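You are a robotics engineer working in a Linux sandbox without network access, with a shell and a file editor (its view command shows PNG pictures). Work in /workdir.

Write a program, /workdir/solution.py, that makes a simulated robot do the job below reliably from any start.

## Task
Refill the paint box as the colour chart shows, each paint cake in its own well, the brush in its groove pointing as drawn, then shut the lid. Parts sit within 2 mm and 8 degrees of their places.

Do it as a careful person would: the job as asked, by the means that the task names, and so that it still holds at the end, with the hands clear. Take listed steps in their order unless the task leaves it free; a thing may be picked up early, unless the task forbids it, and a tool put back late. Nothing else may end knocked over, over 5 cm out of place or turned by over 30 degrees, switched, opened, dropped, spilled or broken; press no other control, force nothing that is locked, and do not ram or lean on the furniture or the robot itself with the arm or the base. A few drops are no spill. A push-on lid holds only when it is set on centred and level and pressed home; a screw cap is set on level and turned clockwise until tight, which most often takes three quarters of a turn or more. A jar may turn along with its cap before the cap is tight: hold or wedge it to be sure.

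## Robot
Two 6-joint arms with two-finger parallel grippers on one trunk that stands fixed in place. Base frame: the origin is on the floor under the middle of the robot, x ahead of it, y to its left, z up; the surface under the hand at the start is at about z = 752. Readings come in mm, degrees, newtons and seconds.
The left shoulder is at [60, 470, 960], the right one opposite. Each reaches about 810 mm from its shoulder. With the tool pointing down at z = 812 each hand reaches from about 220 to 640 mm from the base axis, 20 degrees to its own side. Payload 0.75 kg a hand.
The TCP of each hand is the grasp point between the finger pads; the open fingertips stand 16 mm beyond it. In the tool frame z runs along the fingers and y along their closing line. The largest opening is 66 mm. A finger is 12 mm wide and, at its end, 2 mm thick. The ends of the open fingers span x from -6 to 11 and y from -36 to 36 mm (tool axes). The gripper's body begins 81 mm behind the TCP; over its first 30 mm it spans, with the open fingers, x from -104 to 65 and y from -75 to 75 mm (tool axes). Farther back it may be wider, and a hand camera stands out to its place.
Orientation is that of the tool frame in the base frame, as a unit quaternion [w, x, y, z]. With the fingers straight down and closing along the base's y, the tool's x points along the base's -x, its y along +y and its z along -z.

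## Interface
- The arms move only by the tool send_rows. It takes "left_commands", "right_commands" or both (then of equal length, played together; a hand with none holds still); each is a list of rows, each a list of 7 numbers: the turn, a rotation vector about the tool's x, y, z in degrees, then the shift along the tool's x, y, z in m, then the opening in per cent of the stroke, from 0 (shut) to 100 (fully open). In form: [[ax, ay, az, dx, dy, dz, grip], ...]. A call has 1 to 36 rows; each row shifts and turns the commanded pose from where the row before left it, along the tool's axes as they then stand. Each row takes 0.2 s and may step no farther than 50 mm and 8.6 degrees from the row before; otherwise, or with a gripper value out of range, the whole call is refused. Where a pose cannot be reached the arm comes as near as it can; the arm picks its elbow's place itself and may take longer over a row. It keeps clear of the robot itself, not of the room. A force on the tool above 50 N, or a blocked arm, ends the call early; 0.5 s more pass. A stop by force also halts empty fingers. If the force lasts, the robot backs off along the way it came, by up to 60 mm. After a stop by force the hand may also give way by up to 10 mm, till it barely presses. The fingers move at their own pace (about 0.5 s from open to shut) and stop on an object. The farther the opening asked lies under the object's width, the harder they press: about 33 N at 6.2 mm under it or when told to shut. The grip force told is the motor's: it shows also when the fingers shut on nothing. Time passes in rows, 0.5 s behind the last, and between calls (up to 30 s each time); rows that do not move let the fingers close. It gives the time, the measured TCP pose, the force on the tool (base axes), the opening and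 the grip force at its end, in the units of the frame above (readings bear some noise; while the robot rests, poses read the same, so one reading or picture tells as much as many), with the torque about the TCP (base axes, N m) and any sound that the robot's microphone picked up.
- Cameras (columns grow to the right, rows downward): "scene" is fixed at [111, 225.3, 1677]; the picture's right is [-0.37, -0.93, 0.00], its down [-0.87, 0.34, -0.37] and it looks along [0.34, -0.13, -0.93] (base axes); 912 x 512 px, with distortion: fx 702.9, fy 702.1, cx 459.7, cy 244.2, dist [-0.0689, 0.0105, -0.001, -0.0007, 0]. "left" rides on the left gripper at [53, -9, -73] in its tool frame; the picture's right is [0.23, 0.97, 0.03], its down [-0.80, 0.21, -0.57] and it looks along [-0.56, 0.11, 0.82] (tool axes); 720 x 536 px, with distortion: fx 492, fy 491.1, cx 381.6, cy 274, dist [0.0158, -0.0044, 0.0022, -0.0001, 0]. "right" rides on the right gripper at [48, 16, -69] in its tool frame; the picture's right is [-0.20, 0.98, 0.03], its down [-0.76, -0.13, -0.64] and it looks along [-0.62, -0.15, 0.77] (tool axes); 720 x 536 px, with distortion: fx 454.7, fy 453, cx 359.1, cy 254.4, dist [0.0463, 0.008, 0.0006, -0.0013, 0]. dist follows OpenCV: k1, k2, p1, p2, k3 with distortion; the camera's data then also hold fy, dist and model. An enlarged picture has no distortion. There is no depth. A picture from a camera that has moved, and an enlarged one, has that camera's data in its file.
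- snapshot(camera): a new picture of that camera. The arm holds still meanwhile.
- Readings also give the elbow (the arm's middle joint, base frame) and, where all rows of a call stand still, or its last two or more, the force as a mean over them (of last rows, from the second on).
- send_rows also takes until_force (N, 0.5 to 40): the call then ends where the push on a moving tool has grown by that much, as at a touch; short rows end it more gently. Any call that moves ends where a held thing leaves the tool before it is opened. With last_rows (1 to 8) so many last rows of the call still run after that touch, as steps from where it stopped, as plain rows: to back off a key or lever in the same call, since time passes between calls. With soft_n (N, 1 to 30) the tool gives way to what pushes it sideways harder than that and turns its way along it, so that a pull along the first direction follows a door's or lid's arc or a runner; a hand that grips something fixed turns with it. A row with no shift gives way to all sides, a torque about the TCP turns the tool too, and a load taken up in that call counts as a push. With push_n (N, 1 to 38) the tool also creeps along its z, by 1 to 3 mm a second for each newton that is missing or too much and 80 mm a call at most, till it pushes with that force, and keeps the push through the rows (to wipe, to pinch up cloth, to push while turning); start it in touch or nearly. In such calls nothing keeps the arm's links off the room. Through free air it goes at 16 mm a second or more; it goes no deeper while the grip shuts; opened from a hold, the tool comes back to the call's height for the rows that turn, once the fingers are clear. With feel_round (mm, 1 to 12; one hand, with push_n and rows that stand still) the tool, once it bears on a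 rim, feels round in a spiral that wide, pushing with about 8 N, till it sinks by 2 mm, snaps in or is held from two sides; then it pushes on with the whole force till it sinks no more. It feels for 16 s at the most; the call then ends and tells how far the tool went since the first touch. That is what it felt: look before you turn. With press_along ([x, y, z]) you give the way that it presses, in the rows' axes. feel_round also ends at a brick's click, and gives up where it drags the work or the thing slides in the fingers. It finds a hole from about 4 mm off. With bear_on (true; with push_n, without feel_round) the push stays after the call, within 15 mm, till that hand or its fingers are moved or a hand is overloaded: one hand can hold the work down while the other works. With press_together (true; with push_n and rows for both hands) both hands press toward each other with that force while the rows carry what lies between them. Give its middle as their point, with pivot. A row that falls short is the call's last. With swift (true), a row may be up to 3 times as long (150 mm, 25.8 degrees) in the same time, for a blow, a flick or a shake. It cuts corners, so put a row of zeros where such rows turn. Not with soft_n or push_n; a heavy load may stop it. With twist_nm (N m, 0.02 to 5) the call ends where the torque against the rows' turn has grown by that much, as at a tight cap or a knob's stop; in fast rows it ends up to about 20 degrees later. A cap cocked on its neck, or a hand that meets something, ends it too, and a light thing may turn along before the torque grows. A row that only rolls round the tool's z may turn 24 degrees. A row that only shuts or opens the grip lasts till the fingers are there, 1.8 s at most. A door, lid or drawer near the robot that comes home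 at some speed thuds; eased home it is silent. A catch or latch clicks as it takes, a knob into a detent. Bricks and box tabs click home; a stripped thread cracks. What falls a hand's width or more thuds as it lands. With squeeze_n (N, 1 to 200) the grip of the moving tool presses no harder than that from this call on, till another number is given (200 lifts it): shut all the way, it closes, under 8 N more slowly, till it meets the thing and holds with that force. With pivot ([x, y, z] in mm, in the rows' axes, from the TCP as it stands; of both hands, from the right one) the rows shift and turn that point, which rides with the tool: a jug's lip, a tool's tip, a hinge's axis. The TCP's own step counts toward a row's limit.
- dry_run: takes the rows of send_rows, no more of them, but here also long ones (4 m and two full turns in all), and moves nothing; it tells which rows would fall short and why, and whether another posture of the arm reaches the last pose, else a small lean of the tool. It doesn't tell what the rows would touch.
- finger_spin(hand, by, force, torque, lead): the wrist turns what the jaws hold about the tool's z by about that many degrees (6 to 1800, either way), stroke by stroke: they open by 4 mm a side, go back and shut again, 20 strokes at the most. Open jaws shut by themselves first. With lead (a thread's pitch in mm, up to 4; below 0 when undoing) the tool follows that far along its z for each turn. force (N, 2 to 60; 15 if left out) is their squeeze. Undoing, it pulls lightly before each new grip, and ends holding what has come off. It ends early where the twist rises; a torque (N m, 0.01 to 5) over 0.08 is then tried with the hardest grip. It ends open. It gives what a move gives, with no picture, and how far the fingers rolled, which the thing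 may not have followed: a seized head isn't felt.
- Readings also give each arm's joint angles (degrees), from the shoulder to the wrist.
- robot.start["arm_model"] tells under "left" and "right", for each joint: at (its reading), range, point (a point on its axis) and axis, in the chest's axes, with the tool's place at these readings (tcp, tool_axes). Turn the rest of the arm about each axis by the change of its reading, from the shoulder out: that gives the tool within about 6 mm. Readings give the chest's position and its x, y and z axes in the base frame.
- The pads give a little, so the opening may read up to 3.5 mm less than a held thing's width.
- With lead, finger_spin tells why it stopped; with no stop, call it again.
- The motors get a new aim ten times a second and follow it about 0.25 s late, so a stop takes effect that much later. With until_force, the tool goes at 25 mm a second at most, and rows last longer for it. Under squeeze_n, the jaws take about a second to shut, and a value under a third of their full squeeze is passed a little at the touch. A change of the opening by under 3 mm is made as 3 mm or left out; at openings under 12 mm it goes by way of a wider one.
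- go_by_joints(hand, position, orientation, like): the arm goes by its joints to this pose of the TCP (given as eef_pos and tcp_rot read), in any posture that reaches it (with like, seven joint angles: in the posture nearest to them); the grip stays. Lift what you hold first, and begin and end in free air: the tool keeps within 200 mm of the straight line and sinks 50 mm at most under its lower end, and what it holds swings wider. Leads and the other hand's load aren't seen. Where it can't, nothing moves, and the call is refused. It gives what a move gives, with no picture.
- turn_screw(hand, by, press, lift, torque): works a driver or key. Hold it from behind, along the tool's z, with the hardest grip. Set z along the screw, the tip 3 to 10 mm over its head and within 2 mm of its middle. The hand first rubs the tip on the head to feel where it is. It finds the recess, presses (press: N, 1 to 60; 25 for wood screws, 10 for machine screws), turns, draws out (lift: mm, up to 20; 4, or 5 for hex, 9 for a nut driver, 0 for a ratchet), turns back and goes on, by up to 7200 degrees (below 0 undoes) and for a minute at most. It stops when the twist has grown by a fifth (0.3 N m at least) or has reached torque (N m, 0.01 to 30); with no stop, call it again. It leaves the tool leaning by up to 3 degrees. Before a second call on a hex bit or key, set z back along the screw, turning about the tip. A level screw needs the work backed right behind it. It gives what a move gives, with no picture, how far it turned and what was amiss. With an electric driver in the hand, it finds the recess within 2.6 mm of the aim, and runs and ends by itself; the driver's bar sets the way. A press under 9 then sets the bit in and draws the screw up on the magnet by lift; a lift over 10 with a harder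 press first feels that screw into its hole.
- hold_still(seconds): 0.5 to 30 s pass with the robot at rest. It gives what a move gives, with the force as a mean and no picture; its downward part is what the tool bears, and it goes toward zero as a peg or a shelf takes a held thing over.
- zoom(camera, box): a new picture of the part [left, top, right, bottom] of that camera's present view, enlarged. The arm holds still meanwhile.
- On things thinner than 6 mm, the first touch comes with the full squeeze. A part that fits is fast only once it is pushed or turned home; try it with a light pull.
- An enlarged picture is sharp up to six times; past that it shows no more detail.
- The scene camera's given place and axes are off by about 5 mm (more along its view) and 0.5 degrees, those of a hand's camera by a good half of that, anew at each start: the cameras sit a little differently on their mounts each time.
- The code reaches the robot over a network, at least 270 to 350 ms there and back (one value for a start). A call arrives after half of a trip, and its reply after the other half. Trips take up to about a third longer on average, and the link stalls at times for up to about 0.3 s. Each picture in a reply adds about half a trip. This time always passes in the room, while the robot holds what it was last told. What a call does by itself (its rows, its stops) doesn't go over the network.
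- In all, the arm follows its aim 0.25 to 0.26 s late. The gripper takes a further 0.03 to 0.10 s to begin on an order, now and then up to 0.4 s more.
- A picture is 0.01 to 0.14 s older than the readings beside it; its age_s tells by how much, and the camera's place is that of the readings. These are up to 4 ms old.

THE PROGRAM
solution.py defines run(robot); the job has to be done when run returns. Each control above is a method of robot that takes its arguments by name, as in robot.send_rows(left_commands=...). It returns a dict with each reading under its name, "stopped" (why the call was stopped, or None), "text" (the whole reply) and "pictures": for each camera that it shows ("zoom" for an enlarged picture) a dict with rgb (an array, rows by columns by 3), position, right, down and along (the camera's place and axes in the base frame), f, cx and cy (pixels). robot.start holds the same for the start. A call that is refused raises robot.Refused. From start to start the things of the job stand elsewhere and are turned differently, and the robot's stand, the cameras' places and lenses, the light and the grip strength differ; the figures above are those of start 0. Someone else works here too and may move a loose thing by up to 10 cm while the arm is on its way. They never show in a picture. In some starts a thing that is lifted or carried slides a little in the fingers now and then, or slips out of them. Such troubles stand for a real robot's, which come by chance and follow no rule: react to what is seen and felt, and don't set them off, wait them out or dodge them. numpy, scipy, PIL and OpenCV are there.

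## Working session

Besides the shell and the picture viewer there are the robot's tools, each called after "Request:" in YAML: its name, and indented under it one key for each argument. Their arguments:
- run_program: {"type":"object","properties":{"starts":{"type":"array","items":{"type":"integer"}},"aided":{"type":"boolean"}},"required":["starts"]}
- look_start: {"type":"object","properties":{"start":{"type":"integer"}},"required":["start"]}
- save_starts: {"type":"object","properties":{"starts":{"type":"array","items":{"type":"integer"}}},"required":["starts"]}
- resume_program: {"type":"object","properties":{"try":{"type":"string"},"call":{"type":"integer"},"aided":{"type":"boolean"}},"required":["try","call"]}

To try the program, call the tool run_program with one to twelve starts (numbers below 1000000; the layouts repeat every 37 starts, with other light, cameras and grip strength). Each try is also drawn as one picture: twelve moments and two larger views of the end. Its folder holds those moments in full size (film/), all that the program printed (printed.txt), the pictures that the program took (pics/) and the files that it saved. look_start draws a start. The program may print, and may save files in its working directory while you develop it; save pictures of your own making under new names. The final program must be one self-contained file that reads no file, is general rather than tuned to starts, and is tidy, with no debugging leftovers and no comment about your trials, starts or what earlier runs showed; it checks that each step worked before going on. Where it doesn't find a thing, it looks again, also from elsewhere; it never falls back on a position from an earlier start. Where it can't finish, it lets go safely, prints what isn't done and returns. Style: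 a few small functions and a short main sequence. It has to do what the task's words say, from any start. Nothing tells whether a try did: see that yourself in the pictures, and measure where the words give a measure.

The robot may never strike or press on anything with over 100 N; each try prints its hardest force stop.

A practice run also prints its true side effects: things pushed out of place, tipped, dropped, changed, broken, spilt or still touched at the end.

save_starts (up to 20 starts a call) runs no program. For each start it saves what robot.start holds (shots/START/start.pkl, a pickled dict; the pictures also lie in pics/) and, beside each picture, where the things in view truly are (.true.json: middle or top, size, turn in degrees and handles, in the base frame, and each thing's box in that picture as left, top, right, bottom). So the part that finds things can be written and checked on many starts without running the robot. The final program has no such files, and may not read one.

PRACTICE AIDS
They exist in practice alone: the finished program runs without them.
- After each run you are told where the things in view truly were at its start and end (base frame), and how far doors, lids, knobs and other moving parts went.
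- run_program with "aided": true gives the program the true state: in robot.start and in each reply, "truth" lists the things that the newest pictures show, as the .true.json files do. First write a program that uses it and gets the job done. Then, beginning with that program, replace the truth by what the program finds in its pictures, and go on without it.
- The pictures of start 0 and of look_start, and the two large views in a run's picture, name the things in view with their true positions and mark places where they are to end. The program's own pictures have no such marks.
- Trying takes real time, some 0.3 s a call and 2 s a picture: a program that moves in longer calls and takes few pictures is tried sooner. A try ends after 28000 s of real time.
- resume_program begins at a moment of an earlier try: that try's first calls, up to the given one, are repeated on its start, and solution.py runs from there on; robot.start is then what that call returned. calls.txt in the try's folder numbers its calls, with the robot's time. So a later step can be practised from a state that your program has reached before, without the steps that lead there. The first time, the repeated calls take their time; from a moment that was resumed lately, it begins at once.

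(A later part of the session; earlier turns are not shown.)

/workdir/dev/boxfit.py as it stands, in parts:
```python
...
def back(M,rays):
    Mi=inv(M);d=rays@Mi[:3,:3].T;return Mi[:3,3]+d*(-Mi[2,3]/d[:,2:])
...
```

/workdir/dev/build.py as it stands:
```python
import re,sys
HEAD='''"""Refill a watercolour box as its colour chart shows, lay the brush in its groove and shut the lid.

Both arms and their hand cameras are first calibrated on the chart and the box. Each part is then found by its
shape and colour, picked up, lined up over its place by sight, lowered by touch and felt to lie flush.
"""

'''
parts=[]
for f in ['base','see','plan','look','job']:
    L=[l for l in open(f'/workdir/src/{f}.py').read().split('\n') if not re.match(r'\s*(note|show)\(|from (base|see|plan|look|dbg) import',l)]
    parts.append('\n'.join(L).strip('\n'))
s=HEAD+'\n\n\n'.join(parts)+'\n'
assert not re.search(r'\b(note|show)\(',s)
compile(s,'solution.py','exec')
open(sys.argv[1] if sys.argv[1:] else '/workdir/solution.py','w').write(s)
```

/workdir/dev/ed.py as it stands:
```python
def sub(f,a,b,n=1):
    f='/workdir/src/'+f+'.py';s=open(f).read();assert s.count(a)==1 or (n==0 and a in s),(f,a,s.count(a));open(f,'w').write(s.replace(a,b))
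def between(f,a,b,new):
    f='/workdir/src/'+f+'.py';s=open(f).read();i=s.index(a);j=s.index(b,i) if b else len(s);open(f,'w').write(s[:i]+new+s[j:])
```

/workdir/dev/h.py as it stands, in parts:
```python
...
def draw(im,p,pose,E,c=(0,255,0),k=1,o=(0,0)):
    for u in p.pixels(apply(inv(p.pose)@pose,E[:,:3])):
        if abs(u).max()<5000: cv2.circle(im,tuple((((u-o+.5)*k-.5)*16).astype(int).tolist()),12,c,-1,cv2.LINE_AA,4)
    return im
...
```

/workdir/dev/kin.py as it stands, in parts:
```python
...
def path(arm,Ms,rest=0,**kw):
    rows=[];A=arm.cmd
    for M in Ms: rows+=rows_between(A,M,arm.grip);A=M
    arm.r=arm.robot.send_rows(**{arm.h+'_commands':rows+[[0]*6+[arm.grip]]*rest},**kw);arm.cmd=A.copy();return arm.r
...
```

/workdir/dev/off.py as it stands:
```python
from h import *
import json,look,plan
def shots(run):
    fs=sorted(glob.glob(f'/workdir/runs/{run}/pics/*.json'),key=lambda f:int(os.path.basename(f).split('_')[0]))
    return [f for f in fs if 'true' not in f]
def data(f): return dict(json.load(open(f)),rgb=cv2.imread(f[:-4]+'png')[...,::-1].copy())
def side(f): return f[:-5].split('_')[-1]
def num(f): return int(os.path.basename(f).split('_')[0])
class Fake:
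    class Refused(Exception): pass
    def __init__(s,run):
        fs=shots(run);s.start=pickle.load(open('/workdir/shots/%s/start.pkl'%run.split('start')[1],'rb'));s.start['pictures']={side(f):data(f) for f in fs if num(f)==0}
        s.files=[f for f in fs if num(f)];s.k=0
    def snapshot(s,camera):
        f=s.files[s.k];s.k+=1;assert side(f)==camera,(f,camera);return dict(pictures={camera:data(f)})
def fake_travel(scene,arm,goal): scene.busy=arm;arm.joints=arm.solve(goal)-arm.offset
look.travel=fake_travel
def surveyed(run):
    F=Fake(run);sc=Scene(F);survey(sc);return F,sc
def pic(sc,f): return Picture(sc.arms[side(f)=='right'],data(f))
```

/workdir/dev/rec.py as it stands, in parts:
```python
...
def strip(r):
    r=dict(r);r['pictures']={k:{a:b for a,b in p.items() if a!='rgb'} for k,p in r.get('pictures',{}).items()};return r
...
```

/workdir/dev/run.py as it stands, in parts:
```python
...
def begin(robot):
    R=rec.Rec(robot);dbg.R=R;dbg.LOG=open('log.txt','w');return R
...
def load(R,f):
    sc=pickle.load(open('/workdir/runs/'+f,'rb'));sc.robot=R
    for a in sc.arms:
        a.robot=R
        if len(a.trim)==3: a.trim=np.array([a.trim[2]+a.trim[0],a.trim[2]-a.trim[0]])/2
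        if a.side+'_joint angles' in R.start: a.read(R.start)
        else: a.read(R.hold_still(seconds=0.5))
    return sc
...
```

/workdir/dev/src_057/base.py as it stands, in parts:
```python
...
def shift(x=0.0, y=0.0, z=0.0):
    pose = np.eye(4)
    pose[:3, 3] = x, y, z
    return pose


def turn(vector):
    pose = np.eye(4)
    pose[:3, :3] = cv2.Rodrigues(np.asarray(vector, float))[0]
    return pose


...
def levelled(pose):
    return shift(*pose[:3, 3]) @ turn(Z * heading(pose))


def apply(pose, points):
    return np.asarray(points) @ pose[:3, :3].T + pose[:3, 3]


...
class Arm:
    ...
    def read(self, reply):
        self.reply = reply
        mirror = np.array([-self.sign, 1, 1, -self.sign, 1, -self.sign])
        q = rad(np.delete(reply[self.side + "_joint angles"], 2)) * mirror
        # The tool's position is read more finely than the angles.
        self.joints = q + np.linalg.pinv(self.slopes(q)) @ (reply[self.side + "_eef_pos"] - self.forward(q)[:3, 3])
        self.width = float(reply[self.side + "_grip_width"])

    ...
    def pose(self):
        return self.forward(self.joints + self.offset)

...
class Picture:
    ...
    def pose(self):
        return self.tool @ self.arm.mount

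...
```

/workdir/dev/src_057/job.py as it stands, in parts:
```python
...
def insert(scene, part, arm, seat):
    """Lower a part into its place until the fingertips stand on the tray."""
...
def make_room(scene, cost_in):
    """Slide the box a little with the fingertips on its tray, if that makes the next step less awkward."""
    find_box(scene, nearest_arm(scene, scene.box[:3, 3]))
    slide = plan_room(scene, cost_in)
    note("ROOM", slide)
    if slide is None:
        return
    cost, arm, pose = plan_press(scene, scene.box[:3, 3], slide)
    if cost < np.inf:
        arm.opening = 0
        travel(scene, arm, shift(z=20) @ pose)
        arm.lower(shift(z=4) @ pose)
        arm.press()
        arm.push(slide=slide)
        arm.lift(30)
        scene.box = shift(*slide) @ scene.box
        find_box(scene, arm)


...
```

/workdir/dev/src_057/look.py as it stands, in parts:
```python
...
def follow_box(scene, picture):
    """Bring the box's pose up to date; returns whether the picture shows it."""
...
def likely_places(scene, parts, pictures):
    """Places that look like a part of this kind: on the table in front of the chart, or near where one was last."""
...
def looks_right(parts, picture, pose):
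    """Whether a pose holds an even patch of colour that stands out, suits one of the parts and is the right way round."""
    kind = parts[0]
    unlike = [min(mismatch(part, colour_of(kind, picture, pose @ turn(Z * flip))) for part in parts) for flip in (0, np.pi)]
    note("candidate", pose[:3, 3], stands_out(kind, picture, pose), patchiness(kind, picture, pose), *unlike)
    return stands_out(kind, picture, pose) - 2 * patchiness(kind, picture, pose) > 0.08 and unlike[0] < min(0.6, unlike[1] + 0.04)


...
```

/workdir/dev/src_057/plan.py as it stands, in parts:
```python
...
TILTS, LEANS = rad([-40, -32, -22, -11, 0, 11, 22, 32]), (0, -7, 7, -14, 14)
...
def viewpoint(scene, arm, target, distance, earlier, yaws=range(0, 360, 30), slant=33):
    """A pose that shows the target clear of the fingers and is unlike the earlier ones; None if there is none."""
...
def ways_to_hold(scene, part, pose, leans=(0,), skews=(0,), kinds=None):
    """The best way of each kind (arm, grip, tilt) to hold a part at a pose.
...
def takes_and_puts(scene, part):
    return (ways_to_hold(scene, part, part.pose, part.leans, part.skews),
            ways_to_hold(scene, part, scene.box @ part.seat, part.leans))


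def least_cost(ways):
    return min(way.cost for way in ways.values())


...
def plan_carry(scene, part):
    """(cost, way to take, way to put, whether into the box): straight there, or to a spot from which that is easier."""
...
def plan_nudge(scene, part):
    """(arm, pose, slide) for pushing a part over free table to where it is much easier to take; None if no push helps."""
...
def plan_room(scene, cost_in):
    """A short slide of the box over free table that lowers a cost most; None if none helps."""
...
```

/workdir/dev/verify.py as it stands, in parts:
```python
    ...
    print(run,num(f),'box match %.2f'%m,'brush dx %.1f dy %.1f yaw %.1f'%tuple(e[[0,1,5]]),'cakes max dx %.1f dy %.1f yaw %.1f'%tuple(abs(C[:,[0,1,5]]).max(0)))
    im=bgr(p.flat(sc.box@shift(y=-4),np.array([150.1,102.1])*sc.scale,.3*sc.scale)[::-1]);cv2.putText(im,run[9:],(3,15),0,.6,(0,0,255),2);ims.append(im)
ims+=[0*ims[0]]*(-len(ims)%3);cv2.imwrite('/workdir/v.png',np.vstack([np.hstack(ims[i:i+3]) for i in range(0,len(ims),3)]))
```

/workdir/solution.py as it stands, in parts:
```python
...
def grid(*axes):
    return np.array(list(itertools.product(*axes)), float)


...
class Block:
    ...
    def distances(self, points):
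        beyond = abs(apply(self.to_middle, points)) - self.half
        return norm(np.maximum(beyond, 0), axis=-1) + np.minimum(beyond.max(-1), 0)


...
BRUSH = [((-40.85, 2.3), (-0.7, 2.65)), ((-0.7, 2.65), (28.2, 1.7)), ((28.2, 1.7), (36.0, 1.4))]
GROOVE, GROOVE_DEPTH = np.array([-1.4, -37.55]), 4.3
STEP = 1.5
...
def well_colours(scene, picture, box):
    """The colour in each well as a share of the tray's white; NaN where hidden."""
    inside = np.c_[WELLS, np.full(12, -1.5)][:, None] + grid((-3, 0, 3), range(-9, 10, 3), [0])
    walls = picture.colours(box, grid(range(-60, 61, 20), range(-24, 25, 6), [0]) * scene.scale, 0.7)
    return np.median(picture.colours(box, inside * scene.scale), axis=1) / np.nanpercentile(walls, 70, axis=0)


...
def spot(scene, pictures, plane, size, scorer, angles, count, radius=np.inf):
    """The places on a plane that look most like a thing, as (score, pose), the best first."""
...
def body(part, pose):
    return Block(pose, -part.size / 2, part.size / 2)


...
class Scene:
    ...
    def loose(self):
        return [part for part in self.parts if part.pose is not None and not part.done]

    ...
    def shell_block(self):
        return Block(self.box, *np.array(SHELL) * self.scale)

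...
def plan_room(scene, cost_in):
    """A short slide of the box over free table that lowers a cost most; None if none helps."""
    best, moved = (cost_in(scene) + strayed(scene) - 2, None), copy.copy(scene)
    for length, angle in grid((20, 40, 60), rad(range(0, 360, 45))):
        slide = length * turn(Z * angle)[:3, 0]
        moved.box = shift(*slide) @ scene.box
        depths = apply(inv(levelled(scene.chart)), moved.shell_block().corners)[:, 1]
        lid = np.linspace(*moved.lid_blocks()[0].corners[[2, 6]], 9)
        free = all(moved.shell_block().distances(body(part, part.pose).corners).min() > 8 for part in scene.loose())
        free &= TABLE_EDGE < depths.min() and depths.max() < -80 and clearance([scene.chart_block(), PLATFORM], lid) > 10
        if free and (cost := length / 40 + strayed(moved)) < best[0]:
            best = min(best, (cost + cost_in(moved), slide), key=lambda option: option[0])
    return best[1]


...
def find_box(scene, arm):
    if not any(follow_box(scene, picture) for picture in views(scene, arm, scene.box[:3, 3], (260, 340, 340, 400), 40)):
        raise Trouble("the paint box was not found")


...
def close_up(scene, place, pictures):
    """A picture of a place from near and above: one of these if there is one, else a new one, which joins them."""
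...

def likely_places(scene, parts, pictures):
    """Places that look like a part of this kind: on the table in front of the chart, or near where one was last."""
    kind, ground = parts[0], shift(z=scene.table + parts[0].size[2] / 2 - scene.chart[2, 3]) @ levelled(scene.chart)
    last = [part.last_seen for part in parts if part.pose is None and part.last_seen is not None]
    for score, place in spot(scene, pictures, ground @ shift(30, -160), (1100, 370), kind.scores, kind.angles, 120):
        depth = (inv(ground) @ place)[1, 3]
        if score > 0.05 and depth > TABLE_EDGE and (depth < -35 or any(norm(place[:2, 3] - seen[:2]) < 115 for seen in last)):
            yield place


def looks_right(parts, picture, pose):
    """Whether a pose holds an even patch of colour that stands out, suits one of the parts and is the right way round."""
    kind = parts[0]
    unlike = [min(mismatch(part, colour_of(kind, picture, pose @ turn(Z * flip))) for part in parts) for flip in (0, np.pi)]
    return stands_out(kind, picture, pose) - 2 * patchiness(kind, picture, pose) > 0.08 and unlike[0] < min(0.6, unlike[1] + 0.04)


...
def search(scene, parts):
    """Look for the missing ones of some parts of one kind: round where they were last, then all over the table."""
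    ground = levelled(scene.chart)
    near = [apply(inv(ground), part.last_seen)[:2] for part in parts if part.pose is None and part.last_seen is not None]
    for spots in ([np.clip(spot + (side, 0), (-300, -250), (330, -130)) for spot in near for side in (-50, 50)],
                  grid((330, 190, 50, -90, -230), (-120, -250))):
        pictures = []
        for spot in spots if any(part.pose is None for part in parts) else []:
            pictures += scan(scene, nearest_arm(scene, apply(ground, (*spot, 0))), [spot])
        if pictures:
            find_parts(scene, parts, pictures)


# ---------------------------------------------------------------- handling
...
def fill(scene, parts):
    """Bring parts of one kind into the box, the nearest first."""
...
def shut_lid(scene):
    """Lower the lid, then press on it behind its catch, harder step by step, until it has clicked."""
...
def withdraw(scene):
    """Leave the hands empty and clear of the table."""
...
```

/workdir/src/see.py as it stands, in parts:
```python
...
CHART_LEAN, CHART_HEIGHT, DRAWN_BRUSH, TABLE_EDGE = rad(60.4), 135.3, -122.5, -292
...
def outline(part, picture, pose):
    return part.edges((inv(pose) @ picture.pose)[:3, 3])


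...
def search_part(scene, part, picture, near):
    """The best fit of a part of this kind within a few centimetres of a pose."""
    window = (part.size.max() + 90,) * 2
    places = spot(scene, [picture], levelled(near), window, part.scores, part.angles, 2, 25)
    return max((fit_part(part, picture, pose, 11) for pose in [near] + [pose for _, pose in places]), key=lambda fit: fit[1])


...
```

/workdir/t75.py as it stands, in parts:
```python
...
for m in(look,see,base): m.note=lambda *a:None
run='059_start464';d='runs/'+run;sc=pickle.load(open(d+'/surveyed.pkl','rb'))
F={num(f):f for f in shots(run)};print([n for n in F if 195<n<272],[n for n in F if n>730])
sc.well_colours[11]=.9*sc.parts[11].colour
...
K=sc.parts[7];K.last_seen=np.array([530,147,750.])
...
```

```bash
cd /workdir && cat > t76.py <<'E'
exec(open('t75.py').read().split('for rng')[0])
place=shift(529,243,sc.table+3.7)@turn(Z*rad(-168));ims=[]
for n in F:
    if 206<n<272 or 735<n<790:
        p=pic(sc,F[n]);s=p.pose[:3,3]-place[:3,3]
        if norm(s)<330:
            q,m,_=search_part(sc,K,p,place);print(n,s.round(),'%.2f'%m,q[:3,3].round(),looks_right([K],p,q))
            im=draw(bgr(p.rgb),p,place,outline(K,p,place));cv2.putText(im,str(n),(3,25),0,1,(0,255,0),2);ims.append(cv2.resize(im,None,fx=.55,fy=.55,interpolation=cv2.INTER_AREA))
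P=[pic(sc,F[n]) for n in (203,206)]
print([p[:2,3].round().tolist() for p in likely_places(sc,[K],P)])
P=[pic(sc,F[n]) for n in F if 211<=n<=225]
print([p[:2,3].round().tolist() for p in likely_places(sc,[K],P)])
ims=ims[:8];ims+=[0*ims[0]]*(-len(ims)%4);cv2.imwrite('v.png',np.vstack([np.hstack(ims[i:i+4]) for i in range(0,len(ims),4)]))
E
python t76.py
```

```text
[201, 203, 206, 208, 211, 213, 217, 219, 221, 223, 225, 229, 231, 233, 235, 238, 240, 243, 245, 248, 251, 253, 256, 258, 261, 263, 265, 268, 270] [735, 737, 739, 742, 744, 747, 749, 751, 754, 756, 759, 761, 763, 765, 768, 770, 772, 775, 777, 779, 781, 789, 792, 800, 802, 804, 807, 812, 814, 816, 821, 823, 828]
201 True [427.61 222.30 760.62]
217 True [427.86 222.52 761.09]
245 [ -72.00 -182.00  228.00] 0.25 [516.00 250.00 749.00] False
737 [-134.00  -61.00  229.00] 0.22 [522.00 276.00 749.00] False
768 [ 37.00  58.00 221.00] 0.74 [529.00 242.00 748.00] True
770 [  5.00  60.00 238.00] 0.01 [524.00 216.00 749.00] False
772 [  5.00  60.00 236.00] 0.05 [527.00 210.00 749.00] False
775 [  5.00  61.00 236.00] 0.02 [518.00 222.00 749.00] False
777 [  5.00  61.00 237.00] 0.00 [537.00 256.00 749.00] False
779 [  6.00  61.00 238.00] 0.01 [526.00 211.00 749.00] False
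781 [  6.00  61.00 239.00] 0.01 [525.00 211.00 749.00] False
[[564.0, -19.0], [390.0, 60.0], [455.0, 403.0], [443.0, 413.0], [448.0, 63.0], [518.0, 88.0], [555.0, -7.0], [398.0, 71.0], [458.0, 53.0], [515.0, 101.0], [533.0, 243.0]]
[[484.0, -26.0], [541.0, -69.0], [530.0, -200.0], [562.0, -19.0], [424.0, -11.0], [417.0, 433.0], [393.0, -31.0], [397.0, -48.0], [391.0, 60.0], [455.0, 408.0], [531.0, -187.0], [374.0, -260.0], [447.0, 53.0], [431.0, 423.0], [395.0, -66.0], [373.0, -245.0], [516.0, 86.0], [371.0, -189.0], [372.0, -204.0], [414.0, 33.0], [619.0, -184.0], [370.0, -170.0], [372.0, -229.0], [376.0, -308.0], [444.0, 416.0], [370.0, -152.0], [410.0, -285.0], [375.0, -280.0], [375.0, -322.0], [517.0, 100.0], [427.0, 2.0], [389.0, 74.0], [528.0, 256.0], [369.0, -137.0], [552.0, -9.0], [514.0, -140.0], [408.0, 122.0], [612.0, -171.0], [480.0, -12.0], [368.0, -120.0], [375.0, -293.0], [400.0, 34.0], [476.0, 131.0], [569.0, -243.0], [536.0, -55.0], [368.0, -99.0], [444.0, 67.0], [574.0, 498.0], [479.0, -41.0], [393.0, -80.0], [394.0, 21.0], [550.0, 479.0], [516.0, -79.0], [478.0, -213.0], [494.0, -36.0], [405.0, -88.0], [483.0, 676.0], [598.0, -164.0], [454.0, 332.0], [481.0, -66.0], [358.0, 13.0], [564.0, -33.0]]
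```

View /workdir/v.png

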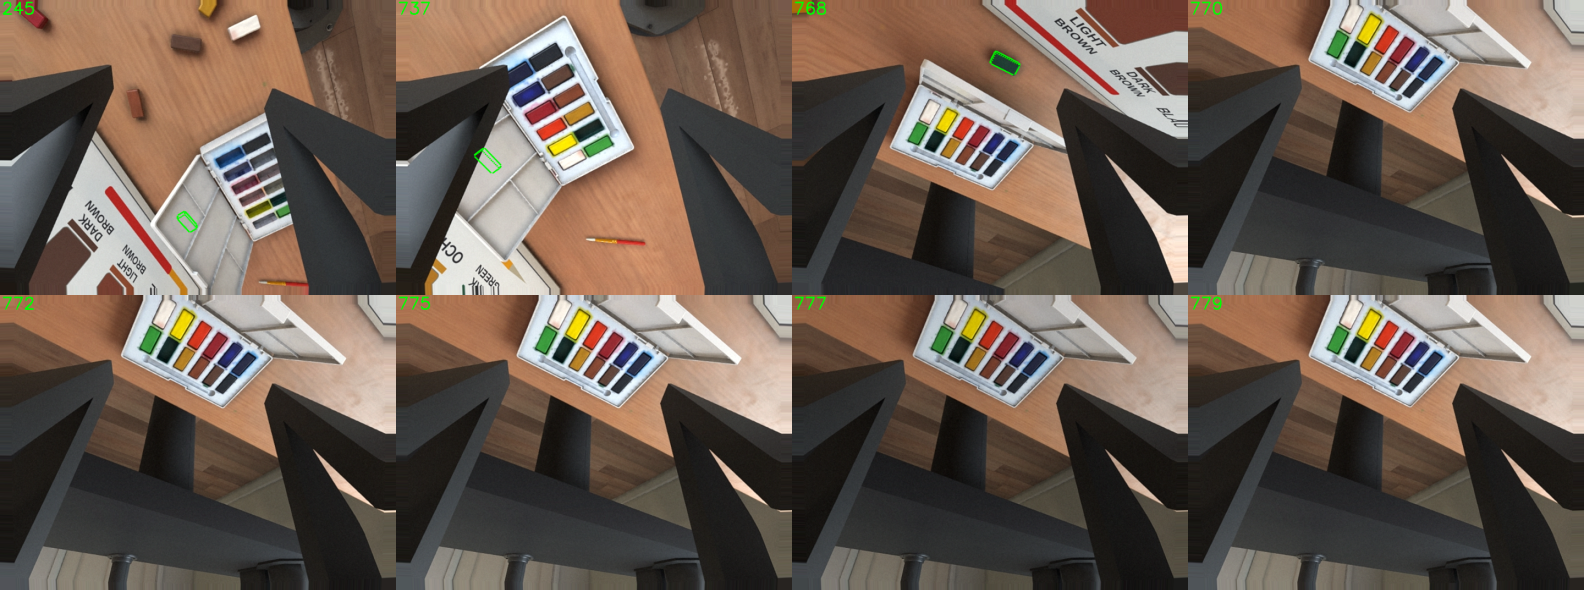

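```bash
cd /workdir && cat > t77.py <<'E'
exec(open('t75.py').read().split('for rng')[0].replace(';print([n','#'))
K.pose=shift(529,242,sc.table+3.7)@turn(Z*rad(-168));B=sc.parts[-1];B.pose=shift(439,416,sc.table+2.6)@turn(Z*rad(-31))
b0=sc.box
sc.well_colours=np.array([.9*p.colour for p in sc.parts[:12]]);print(follow_box(sc,pic(sc,F[770])),sc.box[:3,3],follow_box(sc,pic(sc,F[781])),sc.box[:3,3],sc.home)
p=pic(sc,F[768]);K.pose=search_part(sc,K,p,K.pose)[0];print(K.pose[:3,3])
def rep(sc):
    t,p=takes_and_puts(sc,K);t2=ways_to_hold(sc,K,K.pose,LEANS,K.skews)
    return '%.0f/%.0f/%.0f'%(least_cost(t),least_cost(t2),least_cost(p))
print(rep(sc),plan_carry(sc,K)[0],plan_room(sc,lambda moved: sum(map(least_cost, takes_and_puts(moved, K)))),plan_nudge(sc,K))
m=copy.copy(sc)
for dx in (0,-20,-40,-60):
    row=[]
    for dy in (-140,-120,-90,-60,-30,0,30,60,90,120):
        m.box=shift(dx,dy)@sc.box;row.append(rep(m))
    print(dx,'edge %.0f'%(apply(inv(levelled(sc.chart)),(shift(dx)@sc.box)[:3,3])[1]-TABLE_EDGE),*row)
pickle.dump(sc,open('stuck464.pkl','wb'))
E
python t77.py
```

```text
201 True [427.61 222.30 760.62]
217 True [427.86 222.52 761.09]
True [429.01 222.96 760.40] True [433.15 223.28 760.47] [426.52 227.26]
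[528.66 242.24 748.11]
inf/inf/0 inf [-42.43  42.43   0.00] None
0 edge 93 5/1/0 5/3/0 5/4/0 inf/inf/0 inf/inf/0 inf/inf/0 inf/inf/0 inf/inf/0 inf/8/0 11/4/0
-20 edge 73 4/2/0 5/4/0 5/4/0 8/8/0 inf/inf/0 inf/inf/0 inf/inf/0 inf/inf/0 inf/8/0 11/4/0
-40 edge 53 0/0/0 0/0/0 5/4/0 8/5/0 inf/8/0 8/8/0 inf/inf/0 8/6/0 8/6/0 11/4/0
-60 edge 33 0/0/0 0/0/0 5/4/0 5/5/0 8/8/0 inf/inf/0 8/8/0 8/7/0 8/4/0 3/3/0
```

```bash
cd /workdir && cat > t78.py <<'E'
import sys;sys.path.insert(0,'dev')
from off import *
for m in(look,see,base): m.note=lambda *a:None
sc=pickle.load(open('stuck464.pkl','rb'));sc.box[:2,3]=(427.6,222.3);a=sc.arms[0]
for dist in (230,280,330):
  print(dist)
  for x in (490,505,520,528,533,540):
    row=[]
    for y in (190,210,230,243,256,280):
        r='--'
        for sl in (14,28,45,60):
            if any(viewpoint(sc,a,np.array([x,y,sc.table+3.7]),dist,[],slant=sl) is not None for a in sc.arms): r=sl;break
        row.append(r)
    print(x,*row)
E
python t78.py
```

```text
230
490 -- -- 45 45 45 45
505 -- -- 45 45 45 45
520 28 28 28 28 28 28
528 28 28 14 14 14 14
533 14 14 14 14 14 14
540 14 14 -- -- -- --
280
490 -- -- -- -- 45 45
505 -- 45 45 45 45 45
520 28 28 28 28 28 28
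528 28 28 14 14 14 14
533 14 14 14 14 14 14
540 14 14 -- -- -- --
330
490 -- -- -- -- -- 45
505 -- 45 45 45 45 45
520 45 28 28 28 28 28
528 45 28 14 14 14 14
533 14 14 14 14 14 14
540 14 14 -- -- -- --
```

```bash
cd /workdir && python - <<'E'
import sys;sys.path.insert(0,'dev')
from ed import *
sub('plan','''    """A short slide of the box over free table that lowers a cost most; None if none helps."""''','''    """The slide of the box over free table that lowers a cost most; None if none helps."""''')
sub('plan','''    for length, angle in grid((20, 40, 60), rad(range(0, 360, 45))):''','''    for length, angle in grid((20, 40, 60, 90, 120), rad(range(0, 360, 45))):''')
sub('plan','''        free = all(moved.shell_block().distances(body(part, part.pose).corners).min() > 8 for part in scene.loose())
''','''        on_the_way = np.linspace(0, slide, int(length / 20), endpoint=False)[:, None]
        free = all(moved.shell_block().distances(body(part, part.pose).corners + on_the_way).min() > 8 for part in scene.loose())
''')
between('look','def likely_places','def looks_right','''def likely_places(scene, parts, pictures):
    """Places that look like a part of this kind: first near where one was last, then on the table in front of the chart."""
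    kind, ground = parts[0], shift(z=scene.table + parts[0].size[2] / 2 - scene.chart[2, 3]) @ levelled(scene.chart)
    last, near, others = [part.last_seen for part in parts if part.pose is None and part.last_seen is not None], [], []
    for score, place in spot(scene, pictures, ground @ shift(30, -160), (1100, 370), kind.scores, kind.angles, 120):
        depth = (inv(ground) @ place)[1, 3]
        if score > 0.05 and depth > TABLE_EDGE:
            if any(norm(place[:2, 3] - seen[:2]) < 115 for seen in last):
                near.append(place)
            elif depth < -35:
                others.append(place)
    return near + others


''')
sub('look','''    """Look for the missing ones of some parts of one kind: round where they were last, then all over the table."""''','''    """Look for the missing ones of some parts of one kind: round where they were last, behind the lid, then all over the table."""''')
sub('look','''        if pictures:
            find_parts''','''        if pictures:
            for behind in (75, 100):
                close_up(scene, scene.box @ shift(0, behind, -10), pictures)
            find_parts''')
sub('job','"""Slide the box a little with the fingertips on its tray, if that makes the next step less awkward."""','"""Slide the box with the fingertips on its tray, if that makes the next step less awkward or brings the box back."""')
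E
cat dev/drv_full.py; cp dev/drv_full.py solution.py; grep -n "last_seen" src/job.py
```

```text
import sys;sys.path[:0]=['/workdir/src','/workdir/dev']
import run as dev,job
def run(robot):
    R=dev.begin(robot);dev.hooks(R);job.run(R)
211:    part.pose, part.last_seen, arm.opening = None, part.pose[:3, 3] + slide, OPEN
237:    part.pose, part.last_seen = None, arm.pose[:3, 3]
```

Request:
run_program:
  starts: [464]
  aided: true

```text
start 464: the program ran to its end; ended at 1383 s after 730 calls; force stops 0; side effects: none; picture: runs/061_start464/film.png
truly, at the start (base frame, mm): watercolour paint box middle [421.0, 228.0, 755.0], turned 97.0 degrees; light green paint cake middle [385.0, 124.0, 750.0], turned 84.0 degrees; white paint cake middle [393.0, 62.0, 750.0], turned -88.0 degrees; dark green paint cake middle [530.0, 147.0, 750.0], turned -168.0 degrees; yellow paint cake middle [542.0, -66.0, 750.0], turned 53.0 degrees; ochre paint cake middle [413.0, 29.0, 750.0], turned 126.0 degrees; scarlet paint cake middle [492.0, 135.0, 750.0], turned 74.0 degrees; light brown paint cake middle [517.0, 87.0, 750.0], turned -15.0 degrees; crimson paint cake middle [563.0, -19.0, 750.0], turned -157.0 degrees; dark brown paint cake middle [448.0, 54.0, 750.0], turned 60.0 degrees; bright blue paint cake middle [397.0, -49.0, 750.0], turned 7.0 degrees; black paint cake middle [438.0, 108.0, 750.0], turned 87.0 degrees; dark blue paint cake middle [485.0, -25.0, 750.0], turned -139.0 degrees; pocket paintbrush middle [439.0, 416.0, 749.0], turned -31.0 degrees; paint box lid middle [494.0, 237.0, 801.0], turned to 122.0 degrees (shut 0.0, open 122.0); colour chart middle [640.0, 264.0, 882.0], turned -86.0 degrees
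truly, at the end (base frame, mm): watercolour paint box middle [426.0, 221.0, 755.0], turned 96.0 degrees; paint box lid middle [423.0, 221.0, 768.0], turned to -0.0 degrees (shut 0.0, open 122.0); colour chart middle [640.0, 264.0, 882.0], turned -86.0 degrees
truly, parts that move: paint box lid turns from 0 (shut) to 122 (open) degrees: 122 at the start, -0 to 122 on the way, -0 at the end
Trying again: paint cake 9 is not where it was
```

```bash
cd /workdir && python - <<'E'
import sys;sys.path.insert(0,'dev')
from off import *
fs=[num(f) for f in shots('059_start464') if num(f)]
L=[l for l in open('runs/059_start464/calls.txt') if 'snapshot' in l]
print(len(fs),len(L),L[fs.index(735)-1],L[fs.index(735)])
E
cat > dev/drv_behind.py <<'E'
import sys;sys.path[:0]=['/workdir/src','/workdir/dev']
from run import *
def run(robot):
    R=begin(robot);sc=load(R,'059_start464/surveyed.pkl')
    for a in sc.arms: a.aim=None;a.opening=66
    sc.busy=sc.arms[0]
    for p in sc.parts[:12]:
        if p.well!=7: p.done=True;sc.well_colours[p.well]=.9*p.colour
    sc.parts[7].last_seen=np.array([500,120,860.])
    find_box(sc,sc.arms[0]);search(sc,sc.parts[-1:])
    for ps in (sc.parts[:12],sc.parts[-1:]): fill(sc,ps)
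    print([p.done for p in sc.parts])
    if all(p.done for p in sc.parts): shut_lid(sc)
    withdraw(sc)
    print(''.join(l[:90].strip()+'\n' for l in open('log.txt') if any(k in l for k in('CARRY','ROOM','NUDGE','found','FLUSH','SEARCH'))),end='')
E
cp dev/drv_behind.py solution.py
```

```text
212 212 665 1317.2 s snapshot
 678 1338.0 s snapshot
```

```bash
cd /workdir && sed -n 672,679p runs/059_start464/calls.txt; head -4 solution.py
```

```text
672 1327.4 s send_rows
673 1329.5 s send_rows
674 1331.5 s send_rows
675 1332.5 s go_by_joints
676 1334.4 s send_rows
677 1337.7 s send_rows
678 1338.0 s snapshot
679 1344.0 s send_rows
import sys;sys.path[:0]=['/workdir/src','/workdir/dev']
from run import *
def run(robot):
    R=begin(robot);sc=load(R,'059_start464/surveyed.pkl')
```

Request:
resume_program:
  try: "059_start464"
  call: 677
  aided: true

```text
start 464: the program ran to its end; ended at 1729 s after 171 calls; force stops 0; side effects: none; picture: runs/062_start464/film.png
truly, at the start (base frame, mm): watercolour paint box middle [421.0, 228.0, 755.0], turned 97.0 degrees; light green paint cake middle [385.0, 124.0, 750.0], turned 84.0 degrees; white paint cake middle [393.0, 62.0, 750.0], turned -88.0 degrees; dark green paint cake middle [530.0, 147.0, 750.0], turned -168.0 degrees; yellow paint cake middle [542.0, -66.0, 750.0], turned 53.0 degrees; ochre paint cake middle [413.0, 29.0, 750.0], turned 126.0 degrees; scarlet paint cake middle [492.0, 135.0, 750.0], turned 74.0 degrees; light brown paint cake middle [517.0, 87.0, 750.0], turned -15.0 degrees; crimson paint cake middle [563.0, -19.0, 750.0], turned -157.0 degrees; dark brown paint cake middle [448.0, 54.0, 750.0], turned 60.0 degrees; bright blue paint cake middle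 [397.0, -49.0, 750.0], turned 7.0 degrees; black paint cake middle [438.0, 108.0, 750.0], turned 87.0 degrees; dark blue paint cake middle [485.0, -25.0, 750.0], turned -139.0 degrees; pocket paintbrush middle [439.0, 416.0, 749.0], turned -31.0 degrees; paint box lid middle [494.0, 237.0, 801.0], turned to 122.0 degrees (shut 0.0, open 122.0); colour chart middle [640.0, 264.0, 882.0], turned -86.0 degrees
truly, at the end (base frame, mm): watercolour paint box middle [398.0, 214.0, 755.0], turned 96.0 degrees; paint box lid middle [396.0, 213.0, 768.0], turned to -0.0 degrees (shut 0.0, open 122.0); colour chart middle [640.0, 264.0, 882.0], turned -86.0 degrees
truly, parts that move: paint box lid turns from 0 (shut) to 122 (open) degrees: 122 at the start, -0 to 122 on the way, -0 at the end
[True, True, True, True, True, True, True, True, True, True, True, True, True]
3   BOX SEARCH [4.41 5.32 0.15 0.56 0.23 0.28] 0.95 0.05 0.04
29 found the brush [441.11 414.80 747.77] 0.09
41 found paint cake 8 [528.84 243.26 749.57] 0.07
41 CARRY paint cake 8 inf left 27.06 -40.00 True [0.00 -0.00 -0.00] inf inf
43 ROOM [-28.28 -28.28 0.00]
51   BOX SEARCH [-7.64 9.47 -0.45 0.47 0.34 0.02] 0.82 0.04 0.03
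51 CARRY paint cake 8 inf left 27.06 -40.00 True [0.00 -0.00 -0.00] inf inf
53 ROOM [-14.14 14.14 0.00]
61   BOX SEARCH [5.14 1.97 0.07 0.16 0.05 -0.11] 0.87 0.04 0.03
63   BOX SEARCH [-0.24 -3.30 0.54 6.46 -1.34 1.15] 0.41 0.59 0.20
81 CARRY paint cake 8 0.00 left 11.57 0.00 True [0.00 0.00 180.00] 0.00 0.00
120   FLUSH -0.17 0.00 [1.40 -1.10 0.01]
122 CARRY the brush 0.00 left 5.31 0.00 True [-0.00 -0.00 -0.00] 0.00 0.00
124   BOX SEARCH [-121.51 120.01 2.56 -0.93 -0.25 -2.78] 0.12 0.81 0.37
151 ROOM None
160   BOX SEARCH [61.93 -11.00 -13.60 -0.23 0.28 1.06] 0.10 0.90 0.35
170   BOX SEARCH [-123.84 -13.15 15.53 -0.12 -2.74 -0.04] 0.12 0.88 0.34
```

```bash
cd /workdir && python dev/build.py && cp solution.py dev/solution_063.py && rm -rf dev/src_063 && cp -r src dev/src_063 && sed -i 's/,.3\*sc.scale)\[::-1\])/,.36*sc.scale)[::-1])/; s/(-len(ims)%3)/(-len(ims)%4)/; s/ims\[i:i+3\]) for i in range(0,len(ims),3)/ims[i:i+4]) for i in range(0,len(ims),4)/' dev/verify.py && timeout 575 python dev/verify.py 059 2>&1 | tail -13 | cut -c1-75
```

```text
059_start462 757 box match 0.96 brush dx -0.6 dy 0.1 yaw -0.7 cakes max dx 
059_start463 689 box match 0.88 brush dx -0.6 dy -0.3 yaw -0.4 cakes max dx
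059_start464 814 box match 0.53 brush dx 3.3 dy -4.2 yaw 0.8 cakes max dx 2
059_start465 731 box match 0.97 brush dx 0.4 dy 0.2 yaw -0.3 cakes max dx 2
059_start466 793 box match 0.79 brush dx -0.3 dy 0.1 yaw -0.3 cakes max dx 
059_start467 753 box match 0.91 brush dx -0.4 dy -0.5 yaw 0.2 cakes max dx 
059_start468 978 box match 0.82 brush dx 1.5 dy 0.7 yaw -0.5 cakes max dx 2
059_start469 662 box match 0.89 brush dx 0.1 dy -0.4 yaw -1.2 cakes max dx 
059_start470 797 box match 0.93 brush dx -0.3 dy 0.2 yaw -1.6 cakes max dx 
059_start471 712 box match 0.96 brush dx -0.3 dy 0.1 yaw 0.5 cakes max dx 2
059_start472 829 box match 0.95 brush dx 0.5 dy -0.2 yaw 0.2 cakes max dx 1
059_start473 705 box match 0.88 brush dx 0.1 dy -0.9 yaw -0.4 cakes max dx 
```

View /workdir/v.png

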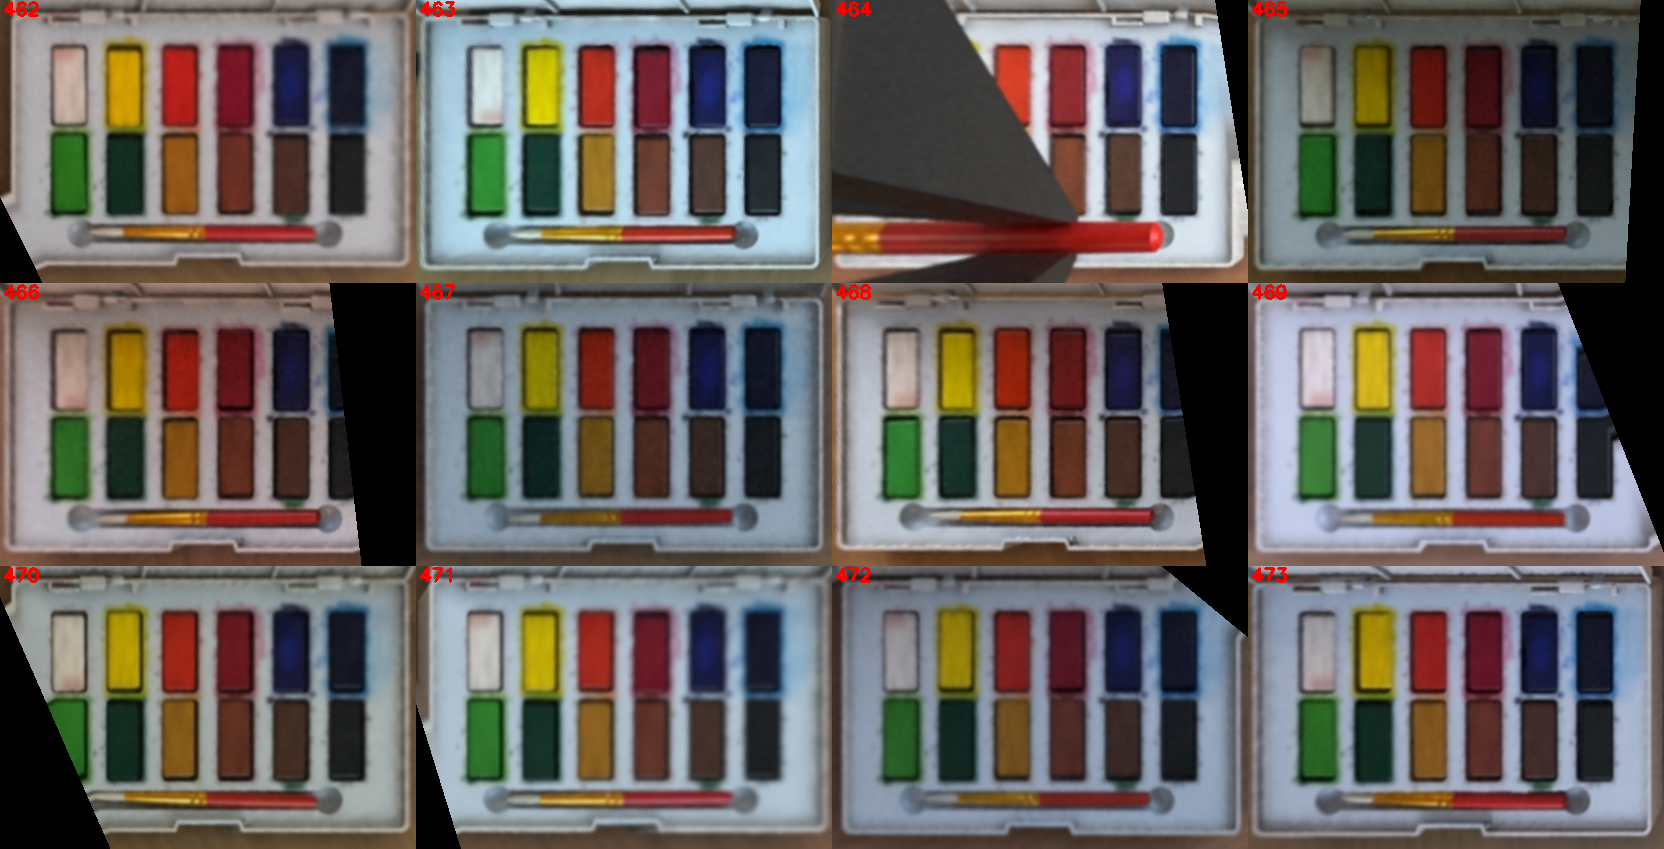

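```bash
cd /workdir && python - <<'E'
import sys;sys.path.insert(0,'dev')
from ed import *
sub('see','np.array([-1.4, -37.55])','np.array([-1.2, -37.55])')
E
python dev/build.py && cp solution.py dev/solution_063.py && rm -rf dev/src_063 && cp -r src dev/src_063 && grep -n "open(\|pickle\|sys\.\|truth\|print(" solution.py; wc -l solution.py
```

```text
1522:        print(f"Trying again: {trouble}")
1604:        print(f"Not done: {trouble}")
1605 solution.py
```

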